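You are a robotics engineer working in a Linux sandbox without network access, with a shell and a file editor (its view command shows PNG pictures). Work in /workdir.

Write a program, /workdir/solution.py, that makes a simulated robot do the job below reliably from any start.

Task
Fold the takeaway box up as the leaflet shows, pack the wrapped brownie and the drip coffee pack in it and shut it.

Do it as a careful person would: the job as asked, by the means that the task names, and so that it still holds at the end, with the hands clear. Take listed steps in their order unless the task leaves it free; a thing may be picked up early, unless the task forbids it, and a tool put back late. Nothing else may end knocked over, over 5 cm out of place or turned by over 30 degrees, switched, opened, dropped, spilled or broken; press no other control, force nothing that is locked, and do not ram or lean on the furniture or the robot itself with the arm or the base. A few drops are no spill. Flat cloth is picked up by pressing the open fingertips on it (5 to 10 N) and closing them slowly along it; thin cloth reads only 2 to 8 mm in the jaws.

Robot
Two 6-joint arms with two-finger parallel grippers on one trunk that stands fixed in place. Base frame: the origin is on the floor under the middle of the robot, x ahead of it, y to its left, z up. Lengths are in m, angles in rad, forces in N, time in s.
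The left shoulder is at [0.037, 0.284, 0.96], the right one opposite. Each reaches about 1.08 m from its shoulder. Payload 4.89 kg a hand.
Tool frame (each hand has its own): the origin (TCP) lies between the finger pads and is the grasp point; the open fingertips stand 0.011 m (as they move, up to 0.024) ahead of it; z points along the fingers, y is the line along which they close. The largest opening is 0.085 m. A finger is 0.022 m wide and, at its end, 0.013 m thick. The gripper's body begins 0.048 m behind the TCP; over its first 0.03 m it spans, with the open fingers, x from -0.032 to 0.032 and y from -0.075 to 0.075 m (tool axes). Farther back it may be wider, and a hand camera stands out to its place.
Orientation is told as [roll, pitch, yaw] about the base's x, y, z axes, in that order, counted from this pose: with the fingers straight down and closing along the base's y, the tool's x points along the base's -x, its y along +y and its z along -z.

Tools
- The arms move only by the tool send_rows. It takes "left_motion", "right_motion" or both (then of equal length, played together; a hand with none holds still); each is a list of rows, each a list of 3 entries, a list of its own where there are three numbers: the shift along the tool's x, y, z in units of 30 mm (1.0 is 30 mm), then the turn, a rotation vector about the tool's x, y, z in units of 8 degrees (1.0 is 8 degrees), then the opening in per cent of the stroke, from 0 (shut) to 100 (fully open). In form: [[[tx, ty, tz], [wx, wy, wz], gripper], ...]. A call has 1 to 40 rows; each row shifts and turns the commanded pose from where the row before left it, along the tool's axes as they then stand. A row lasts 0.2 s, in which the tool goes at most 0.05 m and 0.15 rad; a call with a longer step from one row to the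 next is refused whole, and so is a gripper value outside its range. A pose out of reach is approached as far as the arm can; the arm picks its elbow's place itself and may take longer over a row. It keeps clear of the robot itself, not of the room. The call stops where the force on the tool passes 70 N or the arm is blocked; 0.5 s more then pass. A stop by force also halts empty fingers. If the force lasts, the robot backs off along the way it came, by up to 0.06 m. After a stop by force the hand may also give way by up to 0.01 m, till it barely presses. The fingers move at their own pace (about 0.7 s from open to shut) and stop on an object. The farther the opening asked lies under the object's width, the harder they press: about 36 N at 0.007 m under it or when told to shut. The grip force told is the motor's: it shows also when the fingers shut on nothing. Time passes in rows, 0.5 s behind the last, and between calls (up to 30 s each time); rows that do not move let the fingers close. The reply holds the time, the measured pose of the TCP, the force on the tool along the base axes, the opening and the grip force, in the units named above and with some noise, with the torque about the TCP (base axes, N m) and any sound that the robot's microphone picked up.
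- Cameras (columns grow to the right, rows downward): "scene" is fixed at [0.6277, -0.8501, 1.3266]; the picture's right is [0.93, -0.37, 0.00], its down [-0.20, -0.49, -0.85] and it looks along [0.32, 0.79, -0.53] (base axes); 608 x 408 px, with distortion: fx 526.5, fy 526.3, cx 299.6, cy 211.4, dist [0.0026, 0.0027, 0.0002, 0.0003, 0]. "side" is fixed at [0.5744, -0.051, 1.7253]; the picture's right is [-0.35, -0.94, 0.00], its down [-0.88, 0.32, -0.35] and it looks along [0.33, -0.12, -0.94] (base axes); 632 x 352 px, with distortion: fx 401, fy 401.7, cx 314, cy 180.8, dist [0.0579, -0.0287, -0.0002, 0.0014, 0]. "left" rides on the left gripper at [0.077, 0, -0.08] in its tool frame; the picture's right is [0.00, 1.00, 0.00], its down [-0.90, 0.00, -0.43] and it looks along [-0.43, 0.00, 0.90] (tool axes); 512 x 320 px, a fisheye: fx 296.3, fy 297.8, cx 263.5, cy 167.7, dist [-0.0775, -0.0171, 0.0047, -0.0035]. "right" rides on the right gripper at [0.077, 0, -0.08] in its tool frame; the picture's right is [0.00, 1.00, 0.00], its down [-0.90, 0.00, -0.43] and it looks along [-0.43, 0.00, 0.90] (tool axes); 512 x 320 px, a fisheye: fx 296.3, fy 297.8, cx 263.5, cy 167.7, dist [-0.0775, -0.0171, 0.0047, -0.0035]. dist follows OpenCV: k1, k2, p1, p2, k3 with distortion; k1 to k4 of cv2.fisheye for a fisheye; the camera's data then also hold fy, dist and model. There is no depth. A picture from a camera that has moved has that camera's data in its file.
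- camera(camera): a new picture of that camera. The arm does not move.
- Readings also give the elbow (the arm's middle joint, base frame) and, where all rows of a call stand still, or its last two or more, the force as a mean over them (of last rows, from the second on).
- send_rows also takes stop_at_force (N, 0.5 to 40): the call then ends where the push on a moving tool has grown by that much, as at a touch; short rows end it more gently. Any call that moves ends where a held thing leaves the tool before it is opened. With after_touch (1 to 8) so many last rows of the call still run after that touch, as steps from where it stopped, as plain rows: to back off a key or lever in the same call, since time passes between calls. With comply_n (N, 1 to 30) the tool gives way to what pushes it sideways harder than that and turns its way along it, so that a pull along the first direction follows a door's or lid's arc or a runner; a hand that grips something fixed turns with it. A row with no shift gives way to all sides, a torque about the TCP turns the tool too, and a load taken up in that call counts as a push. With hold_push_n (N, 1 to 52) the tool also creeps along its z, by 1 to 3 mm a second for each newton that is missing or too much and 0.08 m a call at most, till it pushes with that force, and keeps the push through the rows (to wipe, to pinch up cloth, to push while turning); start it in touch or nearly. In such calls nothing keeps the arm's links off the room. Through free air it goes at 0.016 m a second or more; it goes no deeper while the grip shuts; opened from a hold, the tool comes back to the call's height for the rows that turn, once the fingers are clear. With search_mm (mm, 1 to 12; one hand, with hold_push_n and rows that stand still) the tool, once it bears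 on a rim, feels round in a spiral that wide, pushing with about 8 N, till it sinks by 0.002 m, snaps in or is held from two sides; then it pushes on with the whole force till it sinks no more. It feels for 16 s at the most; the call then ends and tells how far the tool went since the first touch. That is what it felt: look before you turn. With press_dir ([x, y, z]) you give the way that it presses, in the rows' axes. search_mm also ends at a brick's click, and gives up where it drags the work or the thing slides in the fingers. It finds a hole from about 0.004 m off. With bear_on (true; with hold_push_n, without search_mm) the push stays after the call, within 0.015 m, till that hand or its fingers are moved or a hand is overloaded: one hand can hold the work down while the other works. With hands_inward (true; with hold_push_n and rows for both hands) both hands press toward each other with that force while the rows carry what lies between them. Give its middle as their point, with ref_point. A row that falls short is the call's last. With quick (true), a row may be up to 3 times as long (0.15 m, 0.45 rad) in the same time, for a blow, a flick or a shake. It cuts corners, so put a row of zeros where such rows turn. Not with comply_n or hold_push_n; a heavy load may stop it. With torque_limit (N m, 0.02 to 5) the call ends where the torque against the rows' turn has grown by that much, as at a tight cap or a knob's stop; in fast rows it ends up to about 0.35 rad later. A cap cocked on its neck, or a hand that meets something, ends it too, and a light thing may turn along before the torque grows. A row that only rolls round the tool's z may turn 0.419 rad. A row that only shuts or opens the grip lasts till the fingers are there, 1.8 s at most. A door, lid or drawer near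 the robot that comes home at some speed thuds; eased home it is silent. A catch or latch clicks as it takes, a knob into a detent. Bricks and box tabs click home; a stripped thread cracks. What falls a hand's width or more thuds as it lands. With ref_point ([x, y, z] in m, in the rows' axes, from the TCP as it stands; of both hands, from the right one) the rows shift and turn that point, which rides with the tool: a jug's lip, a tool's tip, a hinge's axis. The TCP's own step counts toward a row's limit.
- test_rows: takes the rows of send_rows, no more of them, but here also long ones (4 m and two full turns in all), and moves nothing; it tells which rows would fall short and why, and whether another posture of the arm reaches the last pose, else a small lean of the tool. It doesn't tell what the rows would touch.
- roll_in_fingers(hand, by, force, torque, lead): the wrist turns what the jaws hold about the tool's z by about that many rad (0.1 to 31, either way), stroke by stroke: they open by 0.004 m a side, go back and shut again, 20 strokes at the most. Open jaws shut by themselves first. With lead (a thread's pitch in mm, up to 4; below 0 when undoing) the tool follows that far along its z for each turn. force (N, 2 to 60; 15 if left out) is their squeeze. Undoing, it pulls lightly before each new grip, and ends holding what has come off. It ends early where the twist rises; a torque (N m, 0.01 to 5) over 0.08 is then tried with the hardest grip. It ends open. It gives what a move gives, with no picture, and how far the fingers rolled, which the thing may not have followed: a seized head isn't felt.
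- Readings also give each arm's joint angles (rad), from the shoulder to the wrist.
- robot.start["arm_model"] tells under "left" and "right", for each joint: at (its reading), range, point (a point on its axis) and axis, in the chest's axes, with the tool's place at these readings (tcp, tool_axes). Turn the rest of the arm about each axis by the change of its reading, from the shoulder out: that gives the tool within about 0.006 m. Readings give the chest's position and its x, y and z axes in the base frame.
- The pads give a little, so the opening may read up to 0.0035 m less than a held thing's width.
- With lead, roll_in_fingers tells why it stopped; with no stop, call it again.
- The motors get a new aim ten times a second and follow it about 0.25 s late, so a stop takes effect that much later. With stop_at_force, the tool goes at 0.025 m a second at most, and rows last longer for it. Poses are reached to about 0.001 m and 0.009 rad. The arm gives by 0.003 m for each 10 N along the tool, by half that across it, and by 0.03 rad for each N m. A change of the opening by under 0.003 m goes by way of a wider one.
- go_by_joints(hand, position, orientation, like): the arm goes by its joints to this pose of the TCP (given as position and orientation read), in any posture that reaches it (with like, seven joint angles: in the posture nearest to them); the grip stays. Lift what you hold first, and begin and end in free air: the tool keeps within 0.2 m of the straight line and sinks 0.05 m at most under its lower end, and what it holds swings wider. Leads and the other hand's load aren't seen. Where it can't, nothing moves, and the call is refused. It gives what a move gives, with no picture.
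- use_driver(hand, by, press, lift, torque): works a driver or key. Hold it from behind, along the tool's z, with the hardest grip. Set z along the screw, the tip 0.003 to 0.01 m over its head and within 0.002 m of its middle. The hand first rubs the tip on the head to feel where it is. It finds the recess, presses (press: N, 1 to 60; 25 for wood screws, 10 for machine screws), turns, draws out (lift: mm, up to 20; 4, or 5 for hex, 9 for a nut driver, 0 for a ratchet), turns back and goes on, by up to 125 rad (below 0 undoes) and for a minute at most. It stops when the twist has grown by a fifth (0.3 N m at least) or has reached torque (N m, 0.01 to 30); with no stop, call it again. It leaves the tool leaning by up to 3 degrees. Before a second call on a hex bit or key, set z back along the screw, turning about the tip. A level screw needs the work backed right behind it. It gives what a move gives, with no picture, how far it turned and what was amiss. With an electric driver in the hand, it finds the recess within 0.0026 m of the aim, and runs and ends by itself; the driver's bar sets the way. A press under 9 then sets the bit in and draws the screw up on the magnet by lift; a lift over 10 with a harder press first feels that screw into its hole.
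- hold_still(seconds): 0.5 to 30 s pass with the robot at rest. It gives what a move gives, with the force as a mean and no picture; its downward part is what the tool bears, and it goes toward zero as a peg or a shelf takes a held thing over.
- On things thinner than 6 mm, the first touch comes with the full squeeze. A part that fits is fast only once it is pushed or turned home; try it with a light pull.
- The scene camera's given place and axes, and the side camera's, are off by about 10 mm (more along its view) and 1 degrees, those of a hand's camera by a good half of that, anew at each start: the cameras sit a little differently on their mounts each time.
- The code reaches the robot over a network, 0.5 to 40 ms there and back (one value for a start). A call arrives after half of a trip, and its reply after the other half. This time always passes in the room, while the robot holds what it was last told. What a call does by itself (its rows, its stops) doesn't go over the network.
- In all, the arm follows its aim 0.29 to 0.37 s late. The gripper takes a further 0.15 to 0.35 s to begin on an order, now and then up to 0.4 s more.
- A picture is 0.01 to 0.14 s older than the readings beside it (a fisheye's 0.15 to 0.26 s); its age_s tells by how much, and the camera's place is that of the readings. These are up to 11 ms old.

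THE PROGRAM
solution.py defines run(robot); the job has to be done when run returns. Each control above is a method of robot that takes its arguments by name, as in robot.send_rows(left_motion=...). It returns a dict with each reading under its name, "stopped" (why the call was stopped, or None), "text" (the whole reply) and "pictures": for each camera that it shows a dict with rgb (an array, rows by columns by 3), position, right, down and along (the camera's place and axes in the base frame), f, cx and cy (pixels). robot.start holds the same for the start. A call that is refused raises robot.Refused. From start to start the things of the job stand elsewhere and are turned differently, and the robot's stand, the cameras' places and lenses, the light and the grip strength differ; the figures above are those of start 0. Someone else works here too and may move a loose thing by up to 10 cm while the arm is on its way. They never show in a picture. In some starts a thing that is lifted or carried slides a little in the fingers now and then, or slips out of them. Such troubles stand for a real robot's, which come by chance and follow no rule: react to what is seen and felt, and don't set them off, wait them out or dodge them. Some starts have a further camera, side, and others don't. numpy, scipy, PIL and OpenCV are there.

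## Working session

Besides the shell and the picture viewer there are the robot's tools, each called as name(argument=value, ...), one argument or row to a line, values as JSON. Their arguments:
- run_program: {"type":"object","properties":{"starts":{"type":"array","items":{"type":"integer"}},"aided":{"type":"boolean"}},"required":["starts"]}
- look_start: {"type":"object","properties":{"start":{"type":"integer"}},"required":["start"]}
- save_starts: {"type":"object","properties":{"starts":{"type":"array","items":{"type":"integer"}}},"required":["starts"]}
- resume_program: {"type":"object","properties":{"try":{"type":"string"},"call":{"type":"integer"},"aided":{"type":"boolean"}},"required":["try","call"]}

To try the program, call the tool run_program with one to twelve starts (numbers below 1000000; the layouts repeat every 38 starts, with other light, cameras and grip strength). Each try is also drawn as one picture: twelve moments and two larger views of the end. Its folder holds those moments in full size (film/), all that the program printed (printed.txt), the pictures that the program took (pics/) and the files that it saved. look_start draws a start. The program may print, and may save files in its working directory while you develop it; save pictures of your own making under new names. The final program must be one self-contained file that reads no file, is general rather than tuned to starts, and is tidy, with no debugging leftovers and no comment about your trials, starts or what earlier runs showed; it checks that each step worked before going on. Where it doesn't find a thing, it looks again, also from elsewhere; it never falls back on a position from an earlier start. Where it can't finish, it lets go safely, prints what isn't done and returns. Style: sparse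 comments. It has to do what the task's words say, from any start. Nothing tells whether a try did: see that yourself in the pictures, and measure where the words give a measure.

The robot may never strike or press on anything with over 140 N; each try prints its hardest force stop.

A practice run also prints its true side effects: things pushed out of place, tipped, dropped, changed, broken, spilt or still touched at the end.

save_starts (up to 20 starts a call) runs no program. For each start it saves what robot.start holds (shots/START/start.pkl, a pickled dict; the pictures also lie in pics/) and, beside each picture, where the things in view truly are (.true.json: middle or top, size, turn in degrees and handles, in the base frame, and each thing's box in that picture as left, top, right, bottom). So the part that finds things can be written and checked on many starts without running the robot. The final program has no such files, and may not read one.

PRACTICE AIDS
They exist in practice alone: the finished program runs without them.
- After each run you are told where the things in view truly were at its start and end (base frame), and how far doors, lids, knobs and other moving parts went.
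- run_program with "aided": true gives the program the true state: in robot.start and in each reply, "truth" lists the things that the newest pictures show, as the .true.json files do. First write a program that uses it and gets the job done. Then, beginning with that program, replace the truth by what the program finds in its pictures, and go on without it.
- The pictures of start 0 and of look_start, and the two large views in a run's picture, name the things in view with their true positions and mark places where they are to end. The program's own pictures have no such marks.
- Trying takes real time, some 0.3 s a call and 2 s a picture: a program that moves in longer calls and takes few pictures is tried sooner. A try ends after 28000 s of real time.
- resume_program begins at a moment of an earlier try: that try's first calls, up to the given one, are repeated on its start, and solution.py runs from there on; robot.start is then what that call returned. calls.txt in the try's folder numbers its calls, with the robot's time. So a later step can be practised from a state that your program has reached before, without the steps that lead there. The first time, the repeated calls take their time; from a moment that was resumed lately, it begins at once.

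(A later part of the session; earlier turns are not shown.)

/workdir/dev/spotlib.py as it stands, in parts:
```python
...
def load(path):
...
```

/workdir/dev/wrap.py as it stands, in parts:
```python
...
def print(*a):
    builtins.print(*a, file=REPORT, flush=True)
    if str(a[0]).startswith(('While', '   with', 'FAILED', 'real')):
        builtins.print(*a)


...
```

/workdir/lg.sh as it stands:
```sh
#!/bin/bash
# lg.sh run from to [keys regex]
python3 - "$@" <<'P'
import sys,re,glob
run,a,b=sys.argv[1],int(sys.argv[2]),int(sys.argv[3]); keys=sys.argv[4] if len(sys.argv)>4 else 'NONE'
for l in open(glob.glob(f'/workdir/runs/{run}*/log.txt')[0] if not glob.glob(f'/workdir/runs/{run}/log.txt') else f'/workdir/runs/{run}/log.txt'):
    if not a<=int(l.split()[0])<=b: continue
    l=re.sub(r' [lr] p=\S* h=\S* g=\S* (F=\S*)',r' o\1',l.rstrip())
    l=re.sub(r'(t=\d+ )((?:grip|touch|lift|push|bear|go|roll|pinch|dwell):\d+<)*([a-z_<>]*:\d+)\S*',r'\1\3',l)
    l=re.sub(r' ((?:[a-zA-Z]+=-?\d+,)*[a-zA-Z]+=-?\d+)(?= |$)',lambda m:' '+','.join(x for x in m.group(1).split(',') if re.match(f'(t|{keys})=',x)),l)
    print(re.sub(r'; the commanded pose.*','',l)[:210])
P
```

run_program(
  starts=[1,13,21,10,15,17,19,30],
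  aided=true,
)

```text
start 1: the program ran to its end; ended at 1260 s after 679 calls; force stops 0; side effects: brownie broken; picture: runs/075_start1/film.png
truly, at the start (base frame, m): takeaway box middle [0.629, -0.205, 0.749], turned -45.0 degrees; wrapped brownie middle [0.475, 0.031, 0.756], turned 77.0 degrees; takeaway box inside top [0.632, -0.202, 0.751], turned -45.0 degrees; drip coffee pack middle [0.917, -0.178, 0.756], turned -150.0 degrees; takeaway box right front ear middle [0.652, -0.329, 0.749], turned to -0.0 degrees (shut 90.0, open 0.0); takeaway box left inner wall middle [0.501, -0.077, 0.749], turned to -0.0 degrees (shut 90.0, open 0.0); takeaway box front wall middle [0.578, -0.257, 0.749], turned to 0.0 degrees (shut 90.0, open 0.0); takeaway box right outer wall middle [0.712, -0.288, 0.749], turned to 0.0 degrees (shut 90.0, open 0.0); takeaway box right wall top middle [0.735, -0.311, 0.749], turned to -0.0 degrees (shut 90.0, open 0.0); takeaway box right inner wall middle [0.757, -0.333, 0.749], turned to -0.0 degrees (shut 90.0, open 0.0); takeaway box left wall top middle [0.523, -0.099, 0.749], turned to -0.0 degrees (shut 90.0, open 0.0); takeaway box left outer wall middle [0.546, -0.122, 0.749], turned to 0.0 degrees (shut 90.0, open 0.0); takeaway box right back ear middle [0.753, -0.228, 0.749], turned to 0.0 degrees (shut 90.0, open 0.0); takeaway box left back ear middle [0.606, -0.081, 0.749], turned to 0.0 degrees (shut 90.0, open 0.0); takeaway box left front ear middle [0.505, -0.182, 0.749], turned to -0.0 degrees (shut 90.0, open 0.0); takeaway box back wall middle [0.681, -0.153, 0.749], turned to -0.0 degrees (shut 90.0, open 0.0)
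truly, at the end (base frame, m): takeaway box middle [0.537, -0.16, 0.749], turned -70.0 degrees; wrapped brownie middle [0.424, 0.004, 0.75], turned 97.0 degrees; takeaway box inside top [0.54, -0.159, 0.751], turned -70.0 degrees; drip coffee pack middle [0.539, -0.17, 0.759], turned -70.0 degrees; takeaway box right lid wing middle [0.628, -0.207, 0.848], turned to 93.2 degrees (shut 90.0, open 0.0); takeaway box right wall top middle [0.566, -0.24, 0.808], turned to 86.2 degrees (shut 90.0, open 0.0); takeaway box right outer wall middle [0.567, -0.243, 0.779], turned to 89.5 degrees (shut 90.0, open 0.0); takeaway box right back ear middle [0.591, -0.231, 0.778], turned to 89.3 degrees (shut 90.0, open 0.0); takeaway box right inner wall middle [0.565, -0.237, 0.78], turned to 93.0 degrees (shut 90.0, open 0.0); takeaway box right front ear middle [0.542, -0.249, 0.777], turned to 89.3 degrees (shut 90.0, open 0.0); takeaway box left front ear middle [0.484, -0.089, 0.777], turned to 89.3 degrees (shut 90.0, open 0.0); takeaway box left wall top middle [0.508, -0.08, 0.808], turned to 82.6 degrees (shut 90.0, open 0.0); takeaway box left outer wall middle [0.506, -0.077, 0.779], turned to 89.5 degrees (shut 90.0, open 0.0); takeaway box left inner wall middle [0.509, -0.084, 0.78], turned to 96.6 degrees (shut 90.0, open 0.0); takeaway box front wall middle [0.495, -0.175, 0.778], turned to 90.1 degrees (shut 90.0, open 0.0); takeaway box left back ear middle [0.532, -0.071, 0.778], turned to 89.3 degrees (shut 90.0, open 0.0)
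truly, parts that move: takeaway box right front ear turns from 90 (shut) to 0 (open) degrees: -0 at the start, -69.8 to 150.8 on the way, 89.3 at the end; takeaway box left inner wall turns from 90 (shut) to 0 (open) degrees: -0 at the start, -0 to 108.1 on the way, 96.6 at the end; takeaway box front wall turns from 90 (shut) to 0 (open) degrees: 0 at the start, 0 to 159.4 on the way, 90.1 at the end; takeaway box right outer wall turns from 90 (shut) to 0 (open) degrees: 0 at the start, -0.1 to 90.5 on the way, 89.5 at the end; takeaway box right wall top turns from 90 (shut) to 0 (open) degrees: -0 at the start, -0.4 to 98.2 on the way, 86.2 at the end; takeaway box right inner wall turns from 90 (shut) to 0 (open) degrees: -0 at the start, -0.7 to 107.8 on the way, 93 at the end; takeaway box left wall top turns from 90 (shut) to 0 (open) degrees: -0 at the start, -0 to 99.1 on the way, 82.6 at the end; takeaway box left outer wall turns from 90 (shut) to 0 (open) degrees: 0 at the start, -0.1 to 90.5 on the way, 89.5 at the end
While trying to fold the left wing: a hand was stopped: stopped in row 3 (left hand): the arm was blocked (forearm on something outside); the commanded pose is now the measured one
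   withdraw at call 387 ['fold_wing:1091', 'go:413', 'move:407']
While trying to pack the brownie: the brownie could not be picked up
   withdraw at call 528 ['<lambda>:1450', 'pack:1246', 'pick:1222']
While trying to pack the brownie: the brownie could not be picked up
   withdraw at call 577 ['<lambda>:1450', 'pack:1246', 'pick:1222']
While trying to pack the brownie: the brownie could not be picked up
   withdraw at call 626 ['<lambda>:1450', 'pack:1246', 'pick:1222']
While trying to pack the brownie: the brownie could not be picked up
   withdraw at call 675 ['<lambda>:1450', 'pack:1246', 'pick:1222']
FAILED at call 678 Failed('gave up') []
real 2186 sim 1260.0

start 13: the program ran to its end; ended at 981 s after 493 calls; force stops 0; side effects: brownie broken; brownie was dropped, not set down; picture: runs/075_start13/film.png
truly, at the start (base frame, m): takeaway box middle [0.793, -0.139, 0.749], turned -91.0 degrees; wrapped brownie middle [0.886, 0.155, 0.756], turned -86.0 degrees; takeaway box inside top [0.797, -0.139, 0.751], turned -91.0 degrees; drip coffee pack middle [0.993, -0.352, 0.756], turned -73.0 degrees; takeaway box right front ear middle [0.72, -0.242, 0.749], turned to -0.0 degrees (shut 90.0, open 0.0); takeaway box right inner wall middle [0.79, -0.32, 0.749], turned to -0.0 degrees (shut 90.0, open 0.0); takeaway box right wall top middle [0.79, -0.289, 0.749], turned to -0.0 degrees (shut 90.0, open 0.0); takeaway box right outer wall middle [0.791, -0.257, 0.749], turned to 0.0 degrees (shut 90.0, open 0.0); takeaway box front wall middle [0.72, -0.138, 0.749], turned to 0.0 degrees (shut 90.0, open 0.0); takeaway box right back ear middle [0.862, -0.244, 0.749], turned to 0.0 degrees (shut 90.0, open 0.0); takeaway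 box left front ear middle [0.724, -0.034, 0.749], turned to -0.0 degrees (shut 90.0, open 0.0); takeaway box left inner wall middle [0.796, 0.042, 0.749], turned to -0.0 degrees (shut 90.0, open 0.0); takeaway box left wall top middle [0.796, 0.011, 0.749], turned to -0.0 degrees (shut 90.0, open 0.0); takeaway box back wall middle [0.866, -0.141, 0.749], turned to -0.0 degrees (shut 90.0, open 0.0); takeaway box left outer wall middle [0.795, -0.022, 0.749], turned to 0.0 degrees (shut 90.0, open 0.0); box board middle [0.878, -0.141, 0.744], turned -91.0 degrees
truly, at the end (base frame, m): takeaway box middle [0.742, -0.123, 0.749], turned -98.0 degrees; wrapped brownie middle [0.748, -0.097, 0.775], turned 88.0 degrees; takeaway box inside top [0.746, -0.123, 0.751], turned -98.0 degrees; drip coffee pack middle [0.741, -0.133, 0.759], turned -99.0 degrees; takeaway box right wall top middle [0.729, -0.207, 0.808], turned to 85.0 degrees (shut 90.0, open 0.0); takeaway box right lid wing middle [0.733, -0.198, 0.785], turned to 94.1 degrees (shut 90.0, open 0.0); takeaway box right outer wall middle [0.729, -0.21, 0.779], turned to 89.5 degrees (shut 90.0, open 0.0); takeaway box right inner wall middle [0.73, -0.203, 0.78], turned to 94.2 degrees (shut 90.0, open 0.0); takeaway box right front ear middle [0.704, -0.203, 0.777], turned to 89.3 degrees (shut 90.0, open 0.0); takeaway box right back ear middle [0.754, -0.211, 0.777], turned to 89.3 degrees (shut 90.0, open 0.0); takeaway box lid middle [0.743, -0.123, 0.806], turned to 91.9 degrees (shut 90.0, open 0.0); takeaway box tuck flap middle [0.701, -0.117, 0.779], turned to 87.6 degrees (shut 90.0, open 0.0); takeaway box front wall middle [0.698, -0.116, 0.778], turned to 90.2 degrees (shut 90.0, open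 0.0); takeaway box back wall middle [0.785, -0.129, 0.779], turned to 90.2 degrees (shut 90.0, open 0.0); takeaway box left wall top middle [0.754, -0.039, 0.808], turned to 84.7 degrees (shut 90.0, open 0.0); takeaway box left front ear middle [0.729, -0.035, 0.777], turned to 89.3 degrees (shut 90.0, open 0.0)
truly, parts that move: takeaway box right front ear turns from 90 (shut) to 0 (open) degrees: -0 at the start, -67.9 to 151.8 on the way, 89.3 at the end; takeaway box right inner wall turns from 90 (shut) to 0 (open) degrees: -0 at the start, -0.2 to 105.9 on the way, 94.2 at the end; takeaway box right wall top turns from 90 (shut) to 0 (open) degrees: -0 at the start, -0.2 to 98.1 on the way, 85 at the end; takeaway box right outer wall turns from 90 (shut) to 0 (open) degrees: 0 at the start, 0 to 90.5 on the way, 89.5 at the end; takeaway box front wall turns from 90 (shut) to 0 (open) degrees: 0 at the start, 0 to 159 on the way, 90.2 at the end; takeaway box right back ear turns from 90 (shut) to 0 (open) degrees: 0 at the start, -76.3 to 152.5 on the way, 89.3 at the end; takeaway box left front ear turns from 90 (shut) to 0 (open) degrees: -0 at the start, -71.9 to 151.7 on the way, 89.3 at the end; takeaway box left inner wall turns from 90 (shut) to 0 (open) degrees: -0 at the start, -0 to 108.7 on the way, 94.5 at the end
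While trying to pack the brownie: the load slipped out of the fingers
   withdraw at call 433 ['<lambda>:1450', 'pack:1251', 'arrive:416', 'go:413', 'move:400']
real 1861 sim 980.6

start 21: the program ran to its end; ended at 889 s after 431 calls; force stops 0; side effects: none; picture: runs/075_start21/film.png
truly, at the start (base frame, m): takeaway box middle [0.747, 0.04, 0.749], turned -84.0 degrees; wrapped brownie middle [0.967, 0.276, 0.756], turned 149.0 degrees; takeaway box inside top [0.751, 0.04, 0.751], turned -84.0 degrees; drip coffee pack middle [0.864, -0.237, 0.756], turned -170.0 degrees; takeaway box right front ear middle [0.688, -0.071, 0.749], turned to -0.0 degrees (shut 90.0, open 0.0); takeaway box right inner wall middle [0.767, -0.14, 0.749], turned to -0.0 degrees (shut 90.0, open 0.0); takeaway box right wall top middle [0.764, -0.109, 0.749], turned to -0.0 degrees (shut 90.0, open 0.0); takeaway box right outer wall middle [0.76, -0.077, 0.749], turned to 0.0 degrees (shut 90.0, open 0.0); takeaway box front wall middle [0.675, 0.032, 0.749], turned to 0.0 degrees (shut 90.0, open 0.0); takeaway box right back ear middle [0.829, -0.055, 0.749], turned to 0.0 degrees (shut 90.0, open 0.0); takeaway box back wall middle [0.82, 0.048, 0.749], turned to -0.0 degrees (shut 90.0, open 0.0); takeaway box left front ear middle [0.665, 0.135, 0.749], turned to -0.0 degrees (shut 90.0, open 0.0); takeaway box right lid wing middle [0.901, -0.041, 0.749], turned to 0.0 degrees (shut 90.0, open 0.0); box board middle [0.835, 0.06, 0.744], turned -90.0 degrees; takeaway box left outer wall middle [0.734, 0.157, 0.749], turned to 0.0 degrees (shut 90.0, open 0.0)
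truly, at the end (base frame, m): takeaway box middle [0.698, 0.018, 0.749], turned -87.0 degrees; wrapped brownie middle [0.696, 0.024, 0.775], turned 93.0 degrees; takeaway box inside top [0.702, 0.018, 0.751], turned -87.0 degrees; drip coffee pack middle [0.697, 0.007, 0.759], turned -87.0 degrees; takeaway box right wall top middle [0.702, -0.067, 0.808], turned to 84.5 degrees (shut 90.0, open 0.0); takeaway box right lid wing middle [0.705, -0.058, 0.785], turned to 92.9 degrees (shut 90.0, open 0.0); takeaway box right outer wall middle [0.703, -0.07, 0.779], turned to 89.5 degrees (shut 90.0, open 0.0); takeaway box right front ear middle [0.677, -0.068, 0.777], turned to 89.3 degrees (shut 90.0, open 0.0); takeaway box right inner wall middle [0.702, -0.063, 0.78], turned to 94.8 degrees (shut 90.0, open 0.0); takeaway box right back ear middle [0.727, -0.066, 0.777], turned to 89.3 degrees (shut 90.0, open 0.0); takeaway box lid middle [0.699, 0.018, 0.805], turned to 92.3 degrees (shut 90.0, open 0.0); takeaway box front wall middle [0.654, 0.016, 0.778], turned to 89.9 degrees (shut 90.0, open 0.0); takeaway box tuck flap middle [0.657, 0.016, 0.778], turned to 87.2 degrees (shut 90.0, open 0.0); takeaway box back wall middle [0.742, 0.02, 0.779], turned to 90.6 degrees (shut 90.0, open 0.0); takeaway box left wall top middle [0.694, 0.103, 0.808], turned to 83.7 degrees (shut 90.0, open 0.0); takeaway box left front ear middle [0.669, 0.102, 0.777], turned to 89.5 degrees (shut 90.0, open 0.0)
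truly, parts that move: takeaway box right front ear turns from 90 (shut) to 0 (open) degrees: -0 at the start, -68 to 153.7 on the way, 89.3 at the end; takeaway box right inner wall turns from 90 (shut) to 0 (open) degrees: -0 at the start, -0 to 106.9 on the way, 94.8 at the end; takeaway box right wall top turns from 90 (shut) to 0 (open) degrees: -0 at the start, -0 to 98.6 on the way, 84.5 at the end; takeaway box right outer wall turns from 90 (shut) to 0 (open) degrees: 0 at the start, -0.1 to 90.5 on the way, 89.5 at the end; takeaway box front wall turns from 90 (shut) to 0 (open) degrees: 0 at the start, 0 to 159.1 on the way, 89.9 at the end; takeaway box right back ear turns from 90 (shut) to 0 (open) degrees: 0 at the start, -76.5 to 151.4 on the way, 89.3 at the end; takeaway box back wall turns from 90 (shut) to 0 (open) degrees: -0 at the start, -0 to 160.4 on the way, 90.6 at the end; takeaway box left front ear turns from 90 (shut) to 0 (open) degrees: -0 at the start, -72.4 to 155.3 on the way, 89.5 at the end
real 1741 sim 889.4

start 10: the program ran to its end; ended at 860 s after 434 calls; force stops 0; side effects: none; picture: runs/075_start10/film.png
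truly, at the start (base frame, m): takeaway box middle [0.77, -0.066, 0.749], turned -72.0 degrees; wrapped brownie middle [0.806, 0.243, 0.756], turned -91.0 degrees; takeaway box inside top [0.774, -0.065, 0.751], turned -72.0 degrees; drip coffee pack middle [0.942, -0.233, 0.756], turned 12.0 degrees; takeaway box left inner wall middle [0.715, 0.107, 0.749], turned to -0.0 degrees (shut 90.0, open 0.0); takeaway box left wall top middle [0.724, 0.077, 0.749], turned to -0.0 degrees (shut 90.0, open 0.0); takeaway box left outer wall middle [0.734, 0.046, 0.749], turned to 0.0 degrees (shut 90.0, open 0.0); takeaway box left back ear middle [0.806, 0.055, 0.749], turned to 0.0 degrees (shut 90.0, open 0.0); takeaway box left lid wing middle [0.877, 0.071, 0.749], turned to 0.0 degrees (shut 90.0, open 0.0); takeaway box right front ear middle [0.734, -0.187, 0.749], turned to -0.0 degrees (shut 90.0, open 0.0); takeaway box left front ear middle [0.67, 0.011, 0.749], turned to -0.0 degrees (shut 90.0, open 0.0); takeaway box front wall middle [0.701, -0.088, 0.749], turned to 0.0 degrees (shut 90.0, open 0.0); takeaway box right wall top middle [0.816, -0.209, 0.749], turned to -0.0 degrees (shut 90.0, open 0.0); takeaway box right outer wall middle [0.806, -0.178, 0.749], turned to 0.0 degrees (shut 90.0, open 0.0); takeaway box right inner wall middle [0.825, -0.239, 0.749], turned to -0.0 degrees (shut 90.0, open 0.0); box board middle [0.835, -0.04, 0.744], turned -90.0 degrees
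truly, at the end (base frame, m): takeaway box middle [0.693, -0.028, 0.749], turned -87.0 degrees; wrapped brownie middle [0.692, -0.025, 0.775], turned -88.0 degrees; takeaway box inside top [0.697, -0.028, 0.751], turned -87.0 degrees; drip coffee pack middle [0.693, -0.036, 0.759], turned 93.0 degrees; takeaway box right wall top middle [0.698, -0.113, 0.808], turned to 84.3 degrees (shut 90.0, open 0.0); takeaway box right lid wing middle [0.699, -0.104, 0.786], turned to 93.9 degrees (shut 90.0, open 0.0); takeaway box right front ear middle [0.672, -0.115, 0.778], turned to 89.3 degrees (shut 90.0, open 0.0); takeaway box right outer wall middle [0.698, -0.117, 0.779], turned to 89.5 degrees (shut 90.0, open 0.0); takeaway box right inner wall middle [0.698, -0.109, 0.78], turned to 94.9 degrees (shut 90.0, open 0.0); takeaway box right back ear middle [0.723, -0.112, 0.776], turned to 89.3 degrees (shut 90.0, open 0.0); takeaway box lid middle [0.693, -0.028, 0.807], turned to 89.9 degrees (shut 90.0, open 0.0); takeaway box tuck flap middle [0.652, -0.031, 0.78], turned to 89.5 degrees (shut 90.0, open 0.0); takeaway box front wall middle [0.648, -0.031, 0.778], turned to 86.5 degrees (shut 90.0, open 0.0); takeaway box back wall middle [0.737, -0.026, 0.779], turned to 91.3 degrees (shut 90.0, open 0.0); takeaway box left wall top middle [0.688, 0.057, 0.808], turned to 83.5 degrees (shut 90.0, open 0.0); takeaway box left front ear middle [0.662, 0.055, 0.778], turned to 89.6 degrees (shut 90.0, open 0.0)
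truly, parts that move: takeaway box left inner wall turns from 90 (shut) to 0 (open) degrees: -0 at the start, -0.1 to 109.7 on the way, 95.8 at the end; takeaway box left wall top turns from 90 (shut) to 0 (open) degrees: -0 at the start, -0.1 to 98.9 on the way, 83.5 at the end; takeaway box left outer wall turns from 90 (shut) to 0 (open) degrees: 0 at the start, -0.1 to 90.5 on the way, 89.5 at the end; takeaway box left back ear turns from 90 (shut) to 0 (open) degrees: 0 at the start, -78.1 to 152.4 on the way, 89.3 at the end; takeaway box left lid wing turns from 90 (shut) to 0 (open) degrees: 0 at the start, 0 to 158.2 on the way, 89.2 at the end; takeaway box right front ear turns from 90 (shut) to 0 (open) degrees: -0 at the start, -68.5 to 153.6 on the way, 89.3 at the end; takeaway box left front ear turns from 90 (shut) to 0 (open) degrees: -0 at the start, -72.2 to 151.6 on the way, 89.6 at the end; takeaway box front wall turns from 90 (shut) to 0 (open) degrees: 0 at the start, -0.1 to 159.1 on the way, 86.5 at the end
real 1712 sim 859.7

start 15: the program ran to its end; ended at 892 s after 447 calls; force stops 0; side effects: none; picture: runs/075_start15/film.png
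truly, at the start (base frame, m): takeaway box middle [0.75, 0.01, 0.749], turned -90.0 degrees; wrapped brownie middle [0.909, 0.29, 0.756], turned -110.0 degrees; takeaway box inside top [0.754, 0.01, 0.751], turned -90.0 degrees; drip coffee pack middle [0.838, -0.266, 0.756], turned 121.0 degrees; takeaway box left inner wall middle [0.75, 0.191, 0.749], turned to -0.0 degrees (shut 90.0, open 0.0); takeaway box left wall top middle [0.75, 0.16, 0.749], turned to -0.0 degrees (shut 90.0, open 0.0); takeaway box right inner wall middle [0.75, -0.171, 0.749], turned to -0.0 degrees (shut 90.0, open 0.0); takeaway box right front ear middle [0.679, -0.094, 0.749], turned to -0.0 degrees (shut 90.0, open 0.0); takeaway box left outer wall middle [0.75, 0.128, 0.749], turned to 0.0 degrees (shut 90.0, open 0.0); takeaway box right wall top middle [0.75, -0.14, 0.749], turned to -0.0 degrees (shut 90.0, open 0.0); takeaway box left front ear middle [0.679, 0.114, 0.749], turned to -0.0 degrees (shut 90.0, open 0.0); takeaway box right outer wall middle [0.75, -0.108, 0.749], turned to 0.0 degrees (shut 90.0, open 0.0); takeaway box left back ear middle [0.821, 0.114, 0.749], turned to 0.0 degrees (shut 90.0, open 0.0); takeaway box right back ear middle [0.821, -0.094, 0.749], turned to 0.0 degrees (shut 90.0, open 0.0); takeaway box front wall middle [0.677, 0.01, 0.749], turned to 0.0 degrees (shut 90.0, open 0.0); takeaway box left lid wing middle [0.894, 0.108, 0.749], turned to 0.0 degrees (shut 90.0, open 0.0)
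truly, at the end (base frame, m): takeaway box middle [0.698, 0.008, 0.749], turned -87.0 degrees; wrapped brownie middle [0.697, 0.015, 0.775], turned 93.0 degrees; takeaway box inside top [0.702, 0.008, 0.751], turned -87.0 degrees; drip coffee pack middle [0.698, -0.001, 0.759], turned -86.0 degrees; takeaway box right wall top middle [0.702, -0.077, 0.808], turned to 88.0 degrees (shut 90.0, open 0.0); takeaway box right lid wing middle [0.704, -0.068, 0.785], turned to 92.8 degrees (shut 90.0, open 0.0); takeaway box right outer wall middle [0.703, -0.081, 0.779], turned to 89.5 degrees (shut 90.0, open 0.0); takeaway box right front ear middle [0.677, -0.079, 0.777], turned to 89.3 degrees (shut 90.0, open 0.0); takeaway box right inner wall middle [0.702, -0.074, 0.78], turned to 91.3 degrees (shut 90.0, open 0.0); takeaway box right back ear middle [0.727, -0.076, 0.776], turned to 89.3 degrees (shut 90.0, open 0.0); takeaway box lid middle [0.698, 0.008, 0.806], turned to 91.2 degrees (shut 90.0, open 0.0); takeaway box tuck flap middle [0.656, 0.006, 0.778], turned to 88.4 degrees (shut 90.0, open 0.0); takeaway box front wall middle [0.653, 0.005, 0.778], turned to 89.1 degrees (shut 90.0, open 0.0); takeaway box back wall middle [0.741, 0.01, 0.779], turned to 91.3 degrees (shut 90.0, open 0.0); takeaway box left wall top middle [0.693, 0.093, 0.808], turned to 82.7 degrees (shut 90.0, open 0.0); takeaway box left front ear middle [0.668, 0.091, 0.777], turned to 89.6 degrees (shut 90.0, open 0.0)
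truly, parts that move: takeaway box left inner wall turns from 90 (shut) to 0 (open) degrees: -0 at the start, -0.1 to 108.1 on the way, 96.6 at the end; takeaway box left wall top turns from 90 (shut) to 0 (open) degrees: -0 at the start, -0.1 to 98.9 on the way, 82.7 at the end; takeaway box right inner wall turns from 90 (shut) to 0 (open) degrees: -0 at the start, -0 to 109.8 on the way, 91.3 at the end; takeaway box right front ear turns from 90 (shut) to 0 (open) degrees: -0 at the start, -66.7 to 152.5 on the way, 89.3 at the end; takeaway box left outer wall turns from 90 (shut) to 0 (open) degrees: 0 at the start, -0.1 to 90.5 on the way, 89.6 at the end; takeaway box right wall top turns from 90 (shut) to 0 (open) degrees: -0 at the start, -0 to 99 on the way, 88 at the end; takeaway box left front ear turns from 90 (shut) to 0 (open) degrees: -0 at the start, -70.5 to 155 on the way, 89.6 at the end; takeaway box right outer wall turns from 90 (shut) to 0 (open) degrees: 0 at the start, -0.1 to 90.5 on the way, 89.5 at the end
real 1727 sim 891.9

start 17: the program ran to its end; ended at 948 s after 467 calls; force stops 0; side effects: none; picture: runs/075_start17/film.png
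truly, at the start (base frame, m): takeaway box middle [0.746, -0.034, 0.749], turned -89.0 degrees; wrapped brownie middle [0.842, 0.249, 0.756], turned 123.0 degrees; takeaway box inside top [0.75, -0.034, 0.751], turned -89.0 degrees; drip coffee pack middle [0.854, -0.259, 0.756], turned -1.0 degrees; takeaway box right inner wall middle [0.748, -0.215, 0.749], turned to -0.0 degrees (shut 90.0, open 0.0); takeaway box right wall top middle [0.748, -0.184, 0.749], turned to -0.0 degrees (shut 90.0, open 0.0); takeaway box right front ear middle [0.676, -0.138, 0.749], turned to -0.0 degrees (shut 90.0, open 0.0); takeaway box right outer wall middle [0.748, -0.151, 0.749], turned to 0.0 degrees (shut 90.0, open 0.0); takeaway box left inner wall middle [0.744, 0.148, 0.749], turned to -0.0 degrees (shut 90.0, open 0.0); takeaway box right back ear middle [0.819, -0.137, 0.749], turned to 0.0 degrees (shut 90.0, open 0.0); takeaway box left wall top middle [0.745, 0.116, 0.749], turned to -0.0 degrees (shut 90.0, open 0.0); takeaway box left front ear middle [0.674, 0.069, 0.749], turned to -0.0 degrees (shut 90.0, open 0.0); takeaway box left outer wall middle [0.745, 0.084, 0.749], turned to 0.0 degrees (shut 90.0, open 0.0); takeaway box front wall middle [0.674, -0.035, 0.749], turned to 0.0 degrees (shut 90.0, open 0.0); takeaway box right lid wing middle [0.891, -0.13, 0.749], turned to 0.0 degrees (shut 90.0, open 0.0); takeaway box left back ear middle [0.817, 0.071, 0.749], turned to 0.0 degrees (shut 90.0, open 0.0)
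truly, at the end (base frame, m): takeaway box middle [0.697, -0.02, 0.749], turned -86.0 degrees; wrapped brownie middle [0.697, -0.018, 0.775], turned 94.0 degrees; takeaway box inside top [0.701, -0.02, 0.751], turned -86.0 degrees; drip coffee pack middle [0.699, -0.029, 0.759], turned 94.0 degrees; takeaway box right wall top middle [0.702, -0.105, 0.808], turned to 84.7 degrees (shut 90.0, open 0.0); takeaway box right lid wing middle [0.704, -0.095, 0.786], turned to 94.5 degrees (shut 90.0, open 0.0); takeaway box right outer wall middle [0.703, -0.108, 0.779], turned to 89.5 degrees (shut 90.0, open 0.0); takeaway box right inner wall middle [0.702, -0.101, 0.78], turned to 94.6 degrees (shut 90.0, open 0.0); takeaway box right front ear middle [0.677, -0.106, 0.777], turned to 89.3 degrees (shut 90.0, open 0.0); takeaway box right back ear middle [0.727, -0.103, 0.777], turned to 89.3 degrees (shut 90.0, open 0.0); takeaway box lid middle [0.698, -0.02, 0.806], turned to 90.9 degrees (shut 90.0, open 0.0); takeaway box tuck flap middle [0.656, -0.022, 0.78], turned to 88.7 degrees (shut 90.0, open 0.0); takeaway box front wall middle [0.653, -0.023, 0.778], turned to 89.8 degrees (shut 90.0, open 0.0); takeaway box back wall middle [0.741, -0.017, 0.779], turned to 90.6 degrees (shut 90.0, open 0.0); takeaway box left wall top middle [0.692, 0.065, 0.808], turned to 83.2 degrees (shut 90.0, open 0.0); takeaway box left front ear middle [0.667, 0.064, 0.777], turned to 89.3 degrees (shut 90.0, open 0.0)
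truly, parts that move: takeaway box right inner wall turns from 90 (shut) to 0 (open) degrees: -0 at the start, -0 to 105 on the way, 94.6 at the end; takeaway box right wall top turns from 90 (shut) to 0 (open) degrees: -0 at the start, -0 to 98.3 on the way, 84.7 at the end; takeaway box right front ear turns from 90 (shut) to 0 (open) degrees: -0 at the start, -67.6 to 154.7 on the way, 89.3 at the end; takeaway box right outer wall turns from 90 (shut) to 0 (open) degrees: 0 at the start, -0.1 to 90.5 on the way, 89.5 at the end; takeaway box left inner wall turns from 90 (shut) to 0 (open) degrees: -0 at the start, -0.3 to 104.7 on the way, 96.1 at the end; takeaway box right back ear turns from 90 (shut) to 0 (open) degrees: 0 at the start, -77.8 to 153.7 on the way, 89.3 at the end; takeaway box left wall top turns from 90 (shut) to 0 (open) degrees: -0 at the start, -0.2 to 98.7 on the way, 83.2 at the end; takeaway box left front ear turns from 90 (shut) to 0 (open) degrees: -0 at the start, -72.3 to 153.8 on the way, 89.3 at the end
While trying to lift the lid: the end of the side was missed
   withdraw at call 37 ['prepare:1388', 'station:1381', 'g:1620', 'carry:1357', 'take_tab:1336', 'pinch:853']
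real 1787 sim 947.8

start 19: the program ran to its end; ended at 972 s after 493 calls; force stops 0; side effects: none; picture: runs/075_start19/film.png
truly, at the start (base frame, m): takeaway box middle [0.8, 0.01, 0.749], turned -90.0 degrees; wrapped brownie middle [0.872, 0.296, 0.756], turned -9.0 degrees; takeaway box inside top [0.804, 0.01, 0.751], turned -90.0 degrees; drip coffee pack middle [0.992, -0.231, 0.756], turned 104.0 degrees; takeaway box left front ear middle [0.729, 0.114, 0.749], turned to -0.0 degrees (shut 90.0, open 0.0); takeaway box left inner wall middle [0.8, 0.191, 0.749], turned to -0.0 degrees (shut 90.0, open 0.0); takeaway box left wall top middle [0.8, 0.16, 0.749], turned to -0.0 degrees (shut 90.0, open 0.0); takeaway box left outer wall middle [0.8, 0.128, 0.749], turned to 0.0 degrees (shut 90.0, open 0.0); takeaway box front wall middle [0.727, 0.01, 0.749], turned to 0.0 degrees (shut 90.0, open 0.0); takeaway box left back ear middle [0.871, 0.114, 0.749], turned to 0.0 degrees (shut 90.0, open 0.0)
truly, at the end (base frame, m): takeaway box middle [0.746, 0.006, 0.749], turned -98.0 degrees; wrapped brownie middle [0.745, 0.013, 0.775], turned -98.0 degrees; takeaway box inside top [0.75, 0.006, 0.751], turned -98.0 degrees; drip coffee pack middle [0.745, 0.001, 0.759], turned -98.0 degrees; takeaway box right wall top middle [0.734, -0.078, 0.808], turned to 82.2 degrees (shut 90.0, open 0.0); takeaway box right lid wing middle [0.738, -0.069, 0.786], turned to 94.1 degrees (shut 90.0, open 0.0); takeaway box right outer wall middle [0.733, -0.081, 0.779], turned to 89.6 degrees (shut 90.0, open 0.0); takeaway box right inner wall middle [0.734, -0.074, 0.78], turned to 97.1 degrees (shut 90.0, open 0.0);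 takeaway box right front ear middle [0.709, -0.074, 0.777], turned to 89.3 degrees (shut 90.0, open 0.0); takeaway box right back ear middle [0.759, -0.081, 0.777], turned to 89.3 degrees (shut 90.0, open 0.0); takeaway box lid middle [0.747, 0.006, 0.807], turned to 91.1 degrees (shut 90.0, open 0.0); takeaway box tuck flap middle [0.705, 0.012, 0.78], turned to 88.4 degrees (shut 90.0, open 0.0); takeaway box front wall middle [0.702, 0.013, 0.778], turned to 90.5 degrees (shut 90.0, open 0.0); takeaway box back wall middle [0.789, 0.0, 0.779], turned to 89.9 degrees (shut 90.0, open 0.0); takeaway box left wall top middle [0.758, 0.091, 0.808], turned to 84.1 degrees (shut 90.0, open 0.0); takeaway box left front ear middle [0.733, 0.094, 0.777], turned to 89.3 degrees (shut 90.0, open 0.0)
truly, parts that move: takeaway box left front ear turns from 90 (shut) to 0 (open) degrees: -0 at the start, -70.8 to 154.1 on the way, 89.3 at the end; takeaway box left inner wall turns from 90 (shut) to 0 (open) degrees: -0 at the start, -0 to 107.9 on the way, 95.1 at the end; takeaway box left wall top turns from 90 (shut) to 0 (open) degrees: -0 at the start, -0 to 98.2 on the way, 84.1 at the end; takeaway box left outer wall turns from 90 (shut) to 0 (open) degrees: 0 at the start, -0.1 to 90.5 on the way, 89.5 at the end; takeaway box front wall turns from 90 (shut) to 0 (open) degrees: 0 at the start, -0.1 to 158.7 on the way, 90.5 at the end; takeaway box left back ear turns from 90 (shut) to 0 (open) degrees: 0 at the start, -78 to 154.2 on the way, 89.3 at the end; takeaway box right inner wall turns from 90 (shut) to 0 (open) degrees: -0 at the start, -0.4 to 109.1 on the way, 97.1 at the end; takeaway box right wall top turns from 90 (shut) to 0 (open) degrees: -0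 at the start, -0.2 to 98.1 on the way, 82.2 at the end
real 1824 sim 972.0

start 30: the program ran to its end; ended at 919 s after 439 calls; force stops 0; side effects: none; picture: runs/075_start30/film.png
truly, at the start (base frame, m): takeaway box middle [0.75, -0.04, 0.749], turned -90.0 degrees; wrapped brownie middle [0.882, 0.231, 0.756], turned 107.0 degrees; takeaway box inside top [0.754, -0.04, 0.751], turned -90.0 degrees; drip coffee pack middle [0.966, -0.238, 0.756], turned 86.0 degrees; takeaway box right front ear middle [0.679, -0.144, 0.749], turned to -0.0 degrees (shut 90.0, open 0.0); takeaway box right inner wall middle [0.75, -0.221, 0.749], turned to -0.0 degrees (shut 90.0, open 0.0); takeaway box right wall top middle [0.75, -0.19, 0.749], turned to -0.0 degrees (shut 90.0, open 0.0); takeaway box right outer wall middle [0.75, -0.158, 0.749], turned to 0.0 degrees (shut 90.0, open 0.0); takeaway box front wall middle [0.677, -0.04, 0.749], turned to 0.0 degrees (shut 90.0, open 0.0); takeaway box right back ear middle [0.821, -0.144, 0.749], turned to 0.0 degrees (shut 90.0, open 0.0)
truly, at the end (base frame, m): takeaway box middle [0.697, -0.02, 0.749], turned -86.0 degrees; wrapped brownie middle [0.698, -0.017, 0.775], turned 94.0 degrees; takeaway box inside top [0.701, -0.02, 0.751], turned -86.0 degrees; drip coffee pack middle [0.697, -0.025, 0.759], turned 94.0 degrees; takeaway box right wall top middle [0.703, -0.105, 0.808], turned to 83.5 degrees (shut 90.0, open 0.0); takeaway box right lid wing middle [0.705, -0.095, 0.785], turned to 94.2 degrees (shut 90.0, open 0.0); takeaway box right outer wall middle [0.703, -0.108, 0.779], turned to 89.5 degrees (shut 90.0, open 0.0); takeaway box right inner wall middle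 [0.703, -0.101, 0.78], turned to 95.7 degrees (shut 90.0, open 0.0); takeaway box right front ear middle [0.678, -0.106, 0.777], turned to 89.3 degrees (shut 90.0, open 0.0); takeaway box right back ear middle [0.728, -0.103, 0.777], turned to 89.3 degrees (shut 90.0, open 0.0); takeaway box lid middle [0.698, -0.02, 0.806], turned to 91.6 degrees (shut 90.0, open 0.0); takeaway box tuck flap middle [0.656, -0.023, 0.779], turned to 88.0 degrees (shut 90.0, open 0.0); takeaway box front wall middle [0.653, -0.023, 0.778], turned to 90.0 degrees (shut 90.0, open 0.0); takeaway box back wall middle [0.741, -0.017, 0.779], turned to 90.5 degrees (shut 90.0, open 0.0); takeaway box left wall top middle [0.692, 0.065, 0.808], turned to 84.3 degrees (shut 90.0, open 0.0); takeaway box left front ear middle [0.667, 0.063, 0.777], turned to 89.4 degrees (shut 90.0, open 0.0)
truly, parts that move: takeaway box right front ear turns from 90 (shut) to 0 (open) degrees: -0 at the start, -67.5 to 151 on the way, 89.3 at the end; takeaway box right inner wall turns from 90 (shut) to 0 (open) degrees: -0 at the start, -0 to 100.1 on the way, 95.7 at the end; takeaway box right wall top turns from 90 (shut) to 0 (open) degrees: -0 at the start, -0 to 98.8 on the way, 83.5 at the end; takeaway box right outer wall turns from 90 (shut) to 0 (open) degrees: 0 at the start, -0.1 to 90.5 on the way, 89.5 at the end; takeaway box front wall turns from 90 (shut) to 0 (open) degrees: 0 at the start, 0 to 158.9 on the way, 90 at the end; takeaway box right back ear turns from 90 (shut) to 0 (open) degrees: 0 at the start, -77.6 to 153.4 on the way, 89.3 at the end; takeaway box left inner wall turns from 90 (shut) to 0 (open) degrees: -0 at the start, -0.3 to 106.7 on the way, 95 at the end;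 takeaway box left wall top turns from 90 (shut) to 0 (open) degrees: -0 at the start, -0.2 to 99.2 on the way, 84.3 at the end
real 1766 sim 919.4
```

```bash
cd /workdir; ./lg.sh 075_start13 424 470 | sed 's/oF=[^ ]* //' | cut -c1-170; grep -n "heard" runs/075_start13/log.txt | cut -c1-30,200-420 | tail; python3 - <<'P'
import pickle,glob
for f in sorted(glob.glob('/workdir/runs/075_start13/*_04[2-9]*.pkl'),key=lambda f:f.split('_0')[-1]):
    d=pickle.load(open(f,'rb')); t=d['truth'].get('wrapped brownie'); print(f.split('/')[-1],t['centre'],t['yaw'],t['tilt'],t['size'],'wrapped brownie' in d['fresh'])
P
```

```text
425 t=841 park:728 r* p=[-52,-281,180] h=169.0 g=84.6/0 F=[0,1,0] 
426 t=845 pick:1209 l* p=[100,297,66] h=49.1 g=75.0/0 F=[0,0,0] 
427 t=846 pick:1209 l* p=[101,298,66] h=49.4 g=75.0/0 F=[0,0,0] 
429 t=847 pick:1215 l* p=[102,300,51] h=34.5 g=75.0/0 F=[1,0,-1] 
430 t=848 pick:1216 l* p=[102,300,25] h=8.3 g=75.0/0 F=[0,-1,0] 
431 t=851 pick:1217 l* p=[102,301,25] h=0.3 g=39.8/1 F=[0,-1,0]  stopped in row 6 (left hand): the held thing left the tool
432 t=852 pick:1217 l* p=[102,301,25] h=0.3 g=39.8/1 F=[0,0,0] 
433 t=861 pack:1251 l* p=[-2,1,128] h=105.7 g=39.8/1 F=[1,1,0] 
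435 t=862 let_go:455 l* p=[-2,1,203] h=180.7 g=39.8/1 F=[0,0,-1] 
436 t=863 withdraw:845 l* p=[1,62,203] h=180.9 g=39.8/1 F=[0,-1,0] 
437 t=867 park:728 l* p=[-127,254,181] h=170.1 g=85.0/0 F=[0,0,-1]   heard: thud
438 t=868 park:728 r* p=[-51,-280,180] h=168.9 g=84.6/0 F=[0,0,-1] 
439 t=870 look:781 l* p=[-28,147,194] h=158.1 g=85.0/0 F=[0,-1,0] 
441 t=874 packed:1228 r* p=[0,-1,164] h=140.4 g=30.0/0 F=[-1,-1,0] 
443 t=877 look:781 r* p=[-26,-148,194] h=158.5 g=84.8/0 F=[0,1,0] 
445 t=879 park:728 r* p=[-51,-279,181] h=170.0 g=84.8/0 F=[-1,0,0] 
446 t=882 press:873 l* p=[-2,102,90] h=64.1 g=0.1/34 F=[0,0,0] 
447 t=883 press:873 l* p=[-1,102,90] h=63.2 g=0.1/34 F=[0,0,0] 
448 t=885 press:874 l* p=[0,103,80] h=53.8 g=0.1/32 F=[1,1,1]  stopped in row 6 (left hand): the force on the tool changed by as much as was asked
449 t=887 press:877 l* p=[1,103,79] h=52.5 g=0.1/33 F=[-8,1,32] 
450 t=888 relax:438 l* p=[1,103,79] h=52.2 g=0.1/33 F=[1,2,30] 
451 t=891 look:781 r* p=[-27,-149,192] h=156.0 g=84.8/0 F=[-1,1,0] 
453 t=894 swing_lid:1097 r* p=[137,-12,113] h=88.1 g=0.4/33 F=[0,0,0] 
454 t=899 swing_lid:1098 r* p=[-22,-24,102] h=77.7 g=0.4/33 F=[2,0,2] 
455 t=908 swing_lid:1099 oF=[1,0,2] 
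456 t=910 swing_lid:1100 r* p=[20,-25,173] h=148.4 g=0.4/33 F=[0,0,0] 
457 t=912 look:781 r* p=[-28,-146,192] h=156.4 g=85.2/0 F=[-1,0,0] 
459 t=915 tuck_flap:1107 r* p=[-83,-40,129] h=102.3 g=0.2/35 F=[0,0,-1] 
460 t=916 tuck_flap:1107 r* p=[-82,-39,130] h=103.0 g=0.2/34 F=[-1,0,0] 
461 t=919 tuck_flap:1108 r* p=[-49,-39,89] h=63.4 g=0.2/33 F=[-2,1,1] 
462 t=922 tuck_flap:1110 r* p=[-48,-39,82] h=57.4 g=0.2/32 F=[-3,0,16] 
463 t=923 tuck_flap:1111 l* p=[-3,103,93] h=66.8 g=0.1/35 F=[0,0,-1] 
464 t=925 tuck_flap:1112 l* p=[11,46,153] h=126.2 g=0.1/35 F=[0,1,0] 
465 t=928 tuck_flap:1113 l* p=[4,45,104] h=77.2 g=0.1/34 F=[0,0,3] 
466 t=929 tuck_flap:1114 r* p=[-47,-39,84] h=58.8 g=0.2/35 F=[0,1,3] 
467 t=931 tuck_flap:1115 r* p=[-71,-129,132] h=106.9 g=0.2/34 F=[0,0,0] 
468 t=933 tuck_flap:1116 l* p=[-8,45,85] h=59.0 g=0.1/33 F=[2,0,2] 
469 t=942 tuck_flap:1117 oF=[0,0,0] 
470 t=943 tuck_flap:1118 l* p=[-8,45,110] h=83.8 g=0.1/34 F=[1,0,1] 
233:262 t=510 lock_side:1054<d,back=88  heard: click
284:317 t=610 lock_side:1054<d,eBR=89,front=91  heard: click
387:437 t=867 park:728<withdra9,iL=95,eBL=89,wL=92  heard: thud
look_0421.pkl [0.887, 0.155, 0.756] -86.0 0 [0.075, 0.046, 0.017] True
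spot_0421_brownie.pkl [0.887, 0.155, 0.756] -86.0 0 [0.075, 0.046, 0.017] True
spot_0424_brownie.pkl [0.887, 0.155, 0.756] -86.0 0 [0.075, 0.046, 0.017] True
spot_0428_brownie.pkl [0.887, 0.155, 0.756] -86.0 0 [0.075, 0.046, 0.017] True
look_0440.pkl [0.751, -0.096, 0.775] 89.0 180 [0.075, 0.046, 0.017] True
look_0444.pkl [0.751, -0.096, 0.775] 89.0 180 [0.075, 0.046, 0.017] True
look_0452.pkl [0.751, -0.096, 0.775] 89.0 180 [0.075, 0.046, 0.017] True
look_0458.pkl [0.751, -0.097, 0.775] 89.0 180 [0.075, 0.046, 0.017] True
look_0473.pkl [0.75, -0.097, 0.775] 89.0 180 [0.075, 0.046, 0.017] True
look_0480.pkl [0.75, -0.097, 0.775] 89.0 180 [0.075, 0.046, 0.017] True
look_0493.pkl [0.748, -0.097, 0.775] 88.0 180 [0.075, 0.046, 0.017] True
```

```bash
cd /workdir; sed -n '/== 11/,$p' runs/075_start1/report.txt | sed 's/ front=.*//' | cut -c1-150 | head -60; ./lg.sh 075_start1 384 388 | cut -c1-200
```

```text
== 11 fold the flap (call 350)
#350 carry [[561, -215, 38], [594, -214, 74]]
#358 t=689 look 0.76 at 593,-213,74 err [-0.6, 0.4, 0.3, 0.1] cof[-3, 2, 1] bro[-2, 1, 0]
#368 t=716 look 0.72 at 594,-212,75 err [0.5, 0.4, 0.3, 0.8] cof[-3, 2, 1] bro[-2, 1, 0]
== 12 fold the left wing (call 368)
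#368 carry [[594, -212, 75], [631, -233, 68]]
#374 t=726 look 0.75 at 630,-234,68 err [-0.3, 0.0, 0.3, 0.5] cof[-3, 2, 1] bro[-2, 1, 0]
While trying to fold the left wing: a hand was stopped: stopped in row 3 (left hand): the arm was blocked (forearm on something outside); the commande
   withdraw at call 387 ['fold_wing:1091', 'go:413', 'move:407']
#400 t=782 look 0.87 at 632,-235,67 err [-0.8, 0.1, 0.3, 0.8] cof[-3, 2, 1] bro[-4, 1, -1]
#407 t=794 look 0.84 at 631,-234,67 err [-0.4, -0.1, 0.3, 0.0] cof[-3, 2, 1] bro[-4, 1, -1]
#415 t=819 look 0.84 at 631,-235,67 err [-1.0, 0.2, 0.3, 0.1] cof[-3, 2, 1] bro[-8, 0, -1]
== 13 fold the right wing (call 415)
#415 carry [[631, -235, 67], [536, -158, 20]]
#424 t=834 look 0.85 at 537,-160,20 err [-1.3, -1.1, 0.3, 0.2] cof[-3, 2, 1] bro[-4, -1, 1]
#429 t=841 look 0.82 at 539,-160,20 err [0.2, -0.9, 0.3, -0.1] cof[-3, 2, 1] bro[0, 0, 2]
#436 t=853 look 0.80 at 539,-159,20 err [0.6, -0.7, 0.3, 0.3] cof[-3, 2, 1] bro[0, 0, 2]
#452 t=900 look 0.86 at 539,-160,21 err [0.3, 0.1, 0.3, 0.5] cof[-3, 2, 1] bro[0, 1, 2]
== 14 set the tray ready (call 452)
#458 t=908 look 0.86 at 537,-161,20 err [-2.1, -1.3, 0.3, 0.2] cof[-3, 2, 1] bro[0, 1, 2]
== 15 pack the coffee (call 459)
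#461 spot coffee by seek: True [1, 0, 1]
#465 spot coffee by pick: True [2, 0, 1]
#478 t=947 look 0.86 at 537,-160,20 err [0.0, -0.3, 0.3, 0.3] bro[-1, 1, 3]
== 16 pack the brownie (call 479)
#481 spot brownie by seek: True [-2, 1, 0]
#481 shove (1, 'brownie')
#485 spot brownie by seek: True [-1, 1, 1]
#493 spot brownie by seek: True [-1, 3, 1]
#497 spot brownie by pick: False [-1, 3, 1]
#500 spot brownie by seek: True [-2, -3, 0]
#504 spot brownie by pick: False [-2, -3, 0]
#507 spot brownie by seek: True [-7, -4, 0]
#511 spot brownie by pick: False [-7, -4, 0]
#514 spot brownie by seek: True [-2, 0, 1]
#518 spot brownie by pick: False [-2, 0, 1]
#521 spot brownie by seek: True [-2, 0, 0]
#525 spot brownie by pick: False [-2, 0, 0]
#528 spot brownie by seek: True [-2, 0, 0]
While trying to pack the brownie: the brownie could not be picked up
   withdraw at call 528 ['<lambda>:1450', 'pack:1246', 'pick:1222']
#533 t=1035 look 0.85 at 536,-161,20 err [-1.3, -0.9, 0.3, 0.4] bro[-2, 0, 1]
#535 spot brownie by seek: True [-2, -2, 1]
#539 spot brownie by pick: False [-2, -2, 1]
#542 spot brownie by seek: True [-1, -3, 1]
#546 spot brownie by pick: False [-1, -3, 1]
#549 spot brownie by seek: True [-1, -3, 1]
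#553 spot brownie by pick: False [-1, -3, 1]
#556 spot brownie by seek: True [-2, 0, 0]
#560 spot brownie by pick: False [-2, 0, 0]
#563 spot brownie by seek: True [-2, 0, 1]
#567 spot brownie by pick: False [-2, 0, 1]
#570 spot brownie by seek: True [-1, 0, 1]
#574 spot brownie by pick: False [-1, 0, 1]
#577 spot brownie by seek: True [-2, 0, 2]
While trying to pack the brownie: the brownie could not be picked up
   withdraw at call 577 ['<lambda>:1450', 'pack:1246', 'pick:1222']
#582 t=1110 look 0.84 at 536,-161,20 err [-1.5, -0.9, 0.3, 0.5] bro[-3, 0, 1]
#584 spot brownie by seek: True [-2, 0, 1]
#588 spot brownie by pick: False [-2, 0, 1]
384 t=753 fold_wing:1088 l* p=[82,86,108] h=71.5 g=44.8/0 F=[0,2,0] oF=[0,-2,12] 
385 t=755 fold_wing:1089 l* p=[83,68,107] h=79.1 g=17.3/0 F=[1,2,-1] oF=[1,-2,12] 
386 t=764 fold_wing:1090 oF=[1,1,-1] oF=[-1,0,12] 
387 t=765 fold_wing:1091 l* p=[87,66,105] h=76.9 g=17.3/1 F=[0,-1,-1] oF=[1,-1,4]  stopped in row 3 (left hand): the arm was blocked (forearm on something outside)
```

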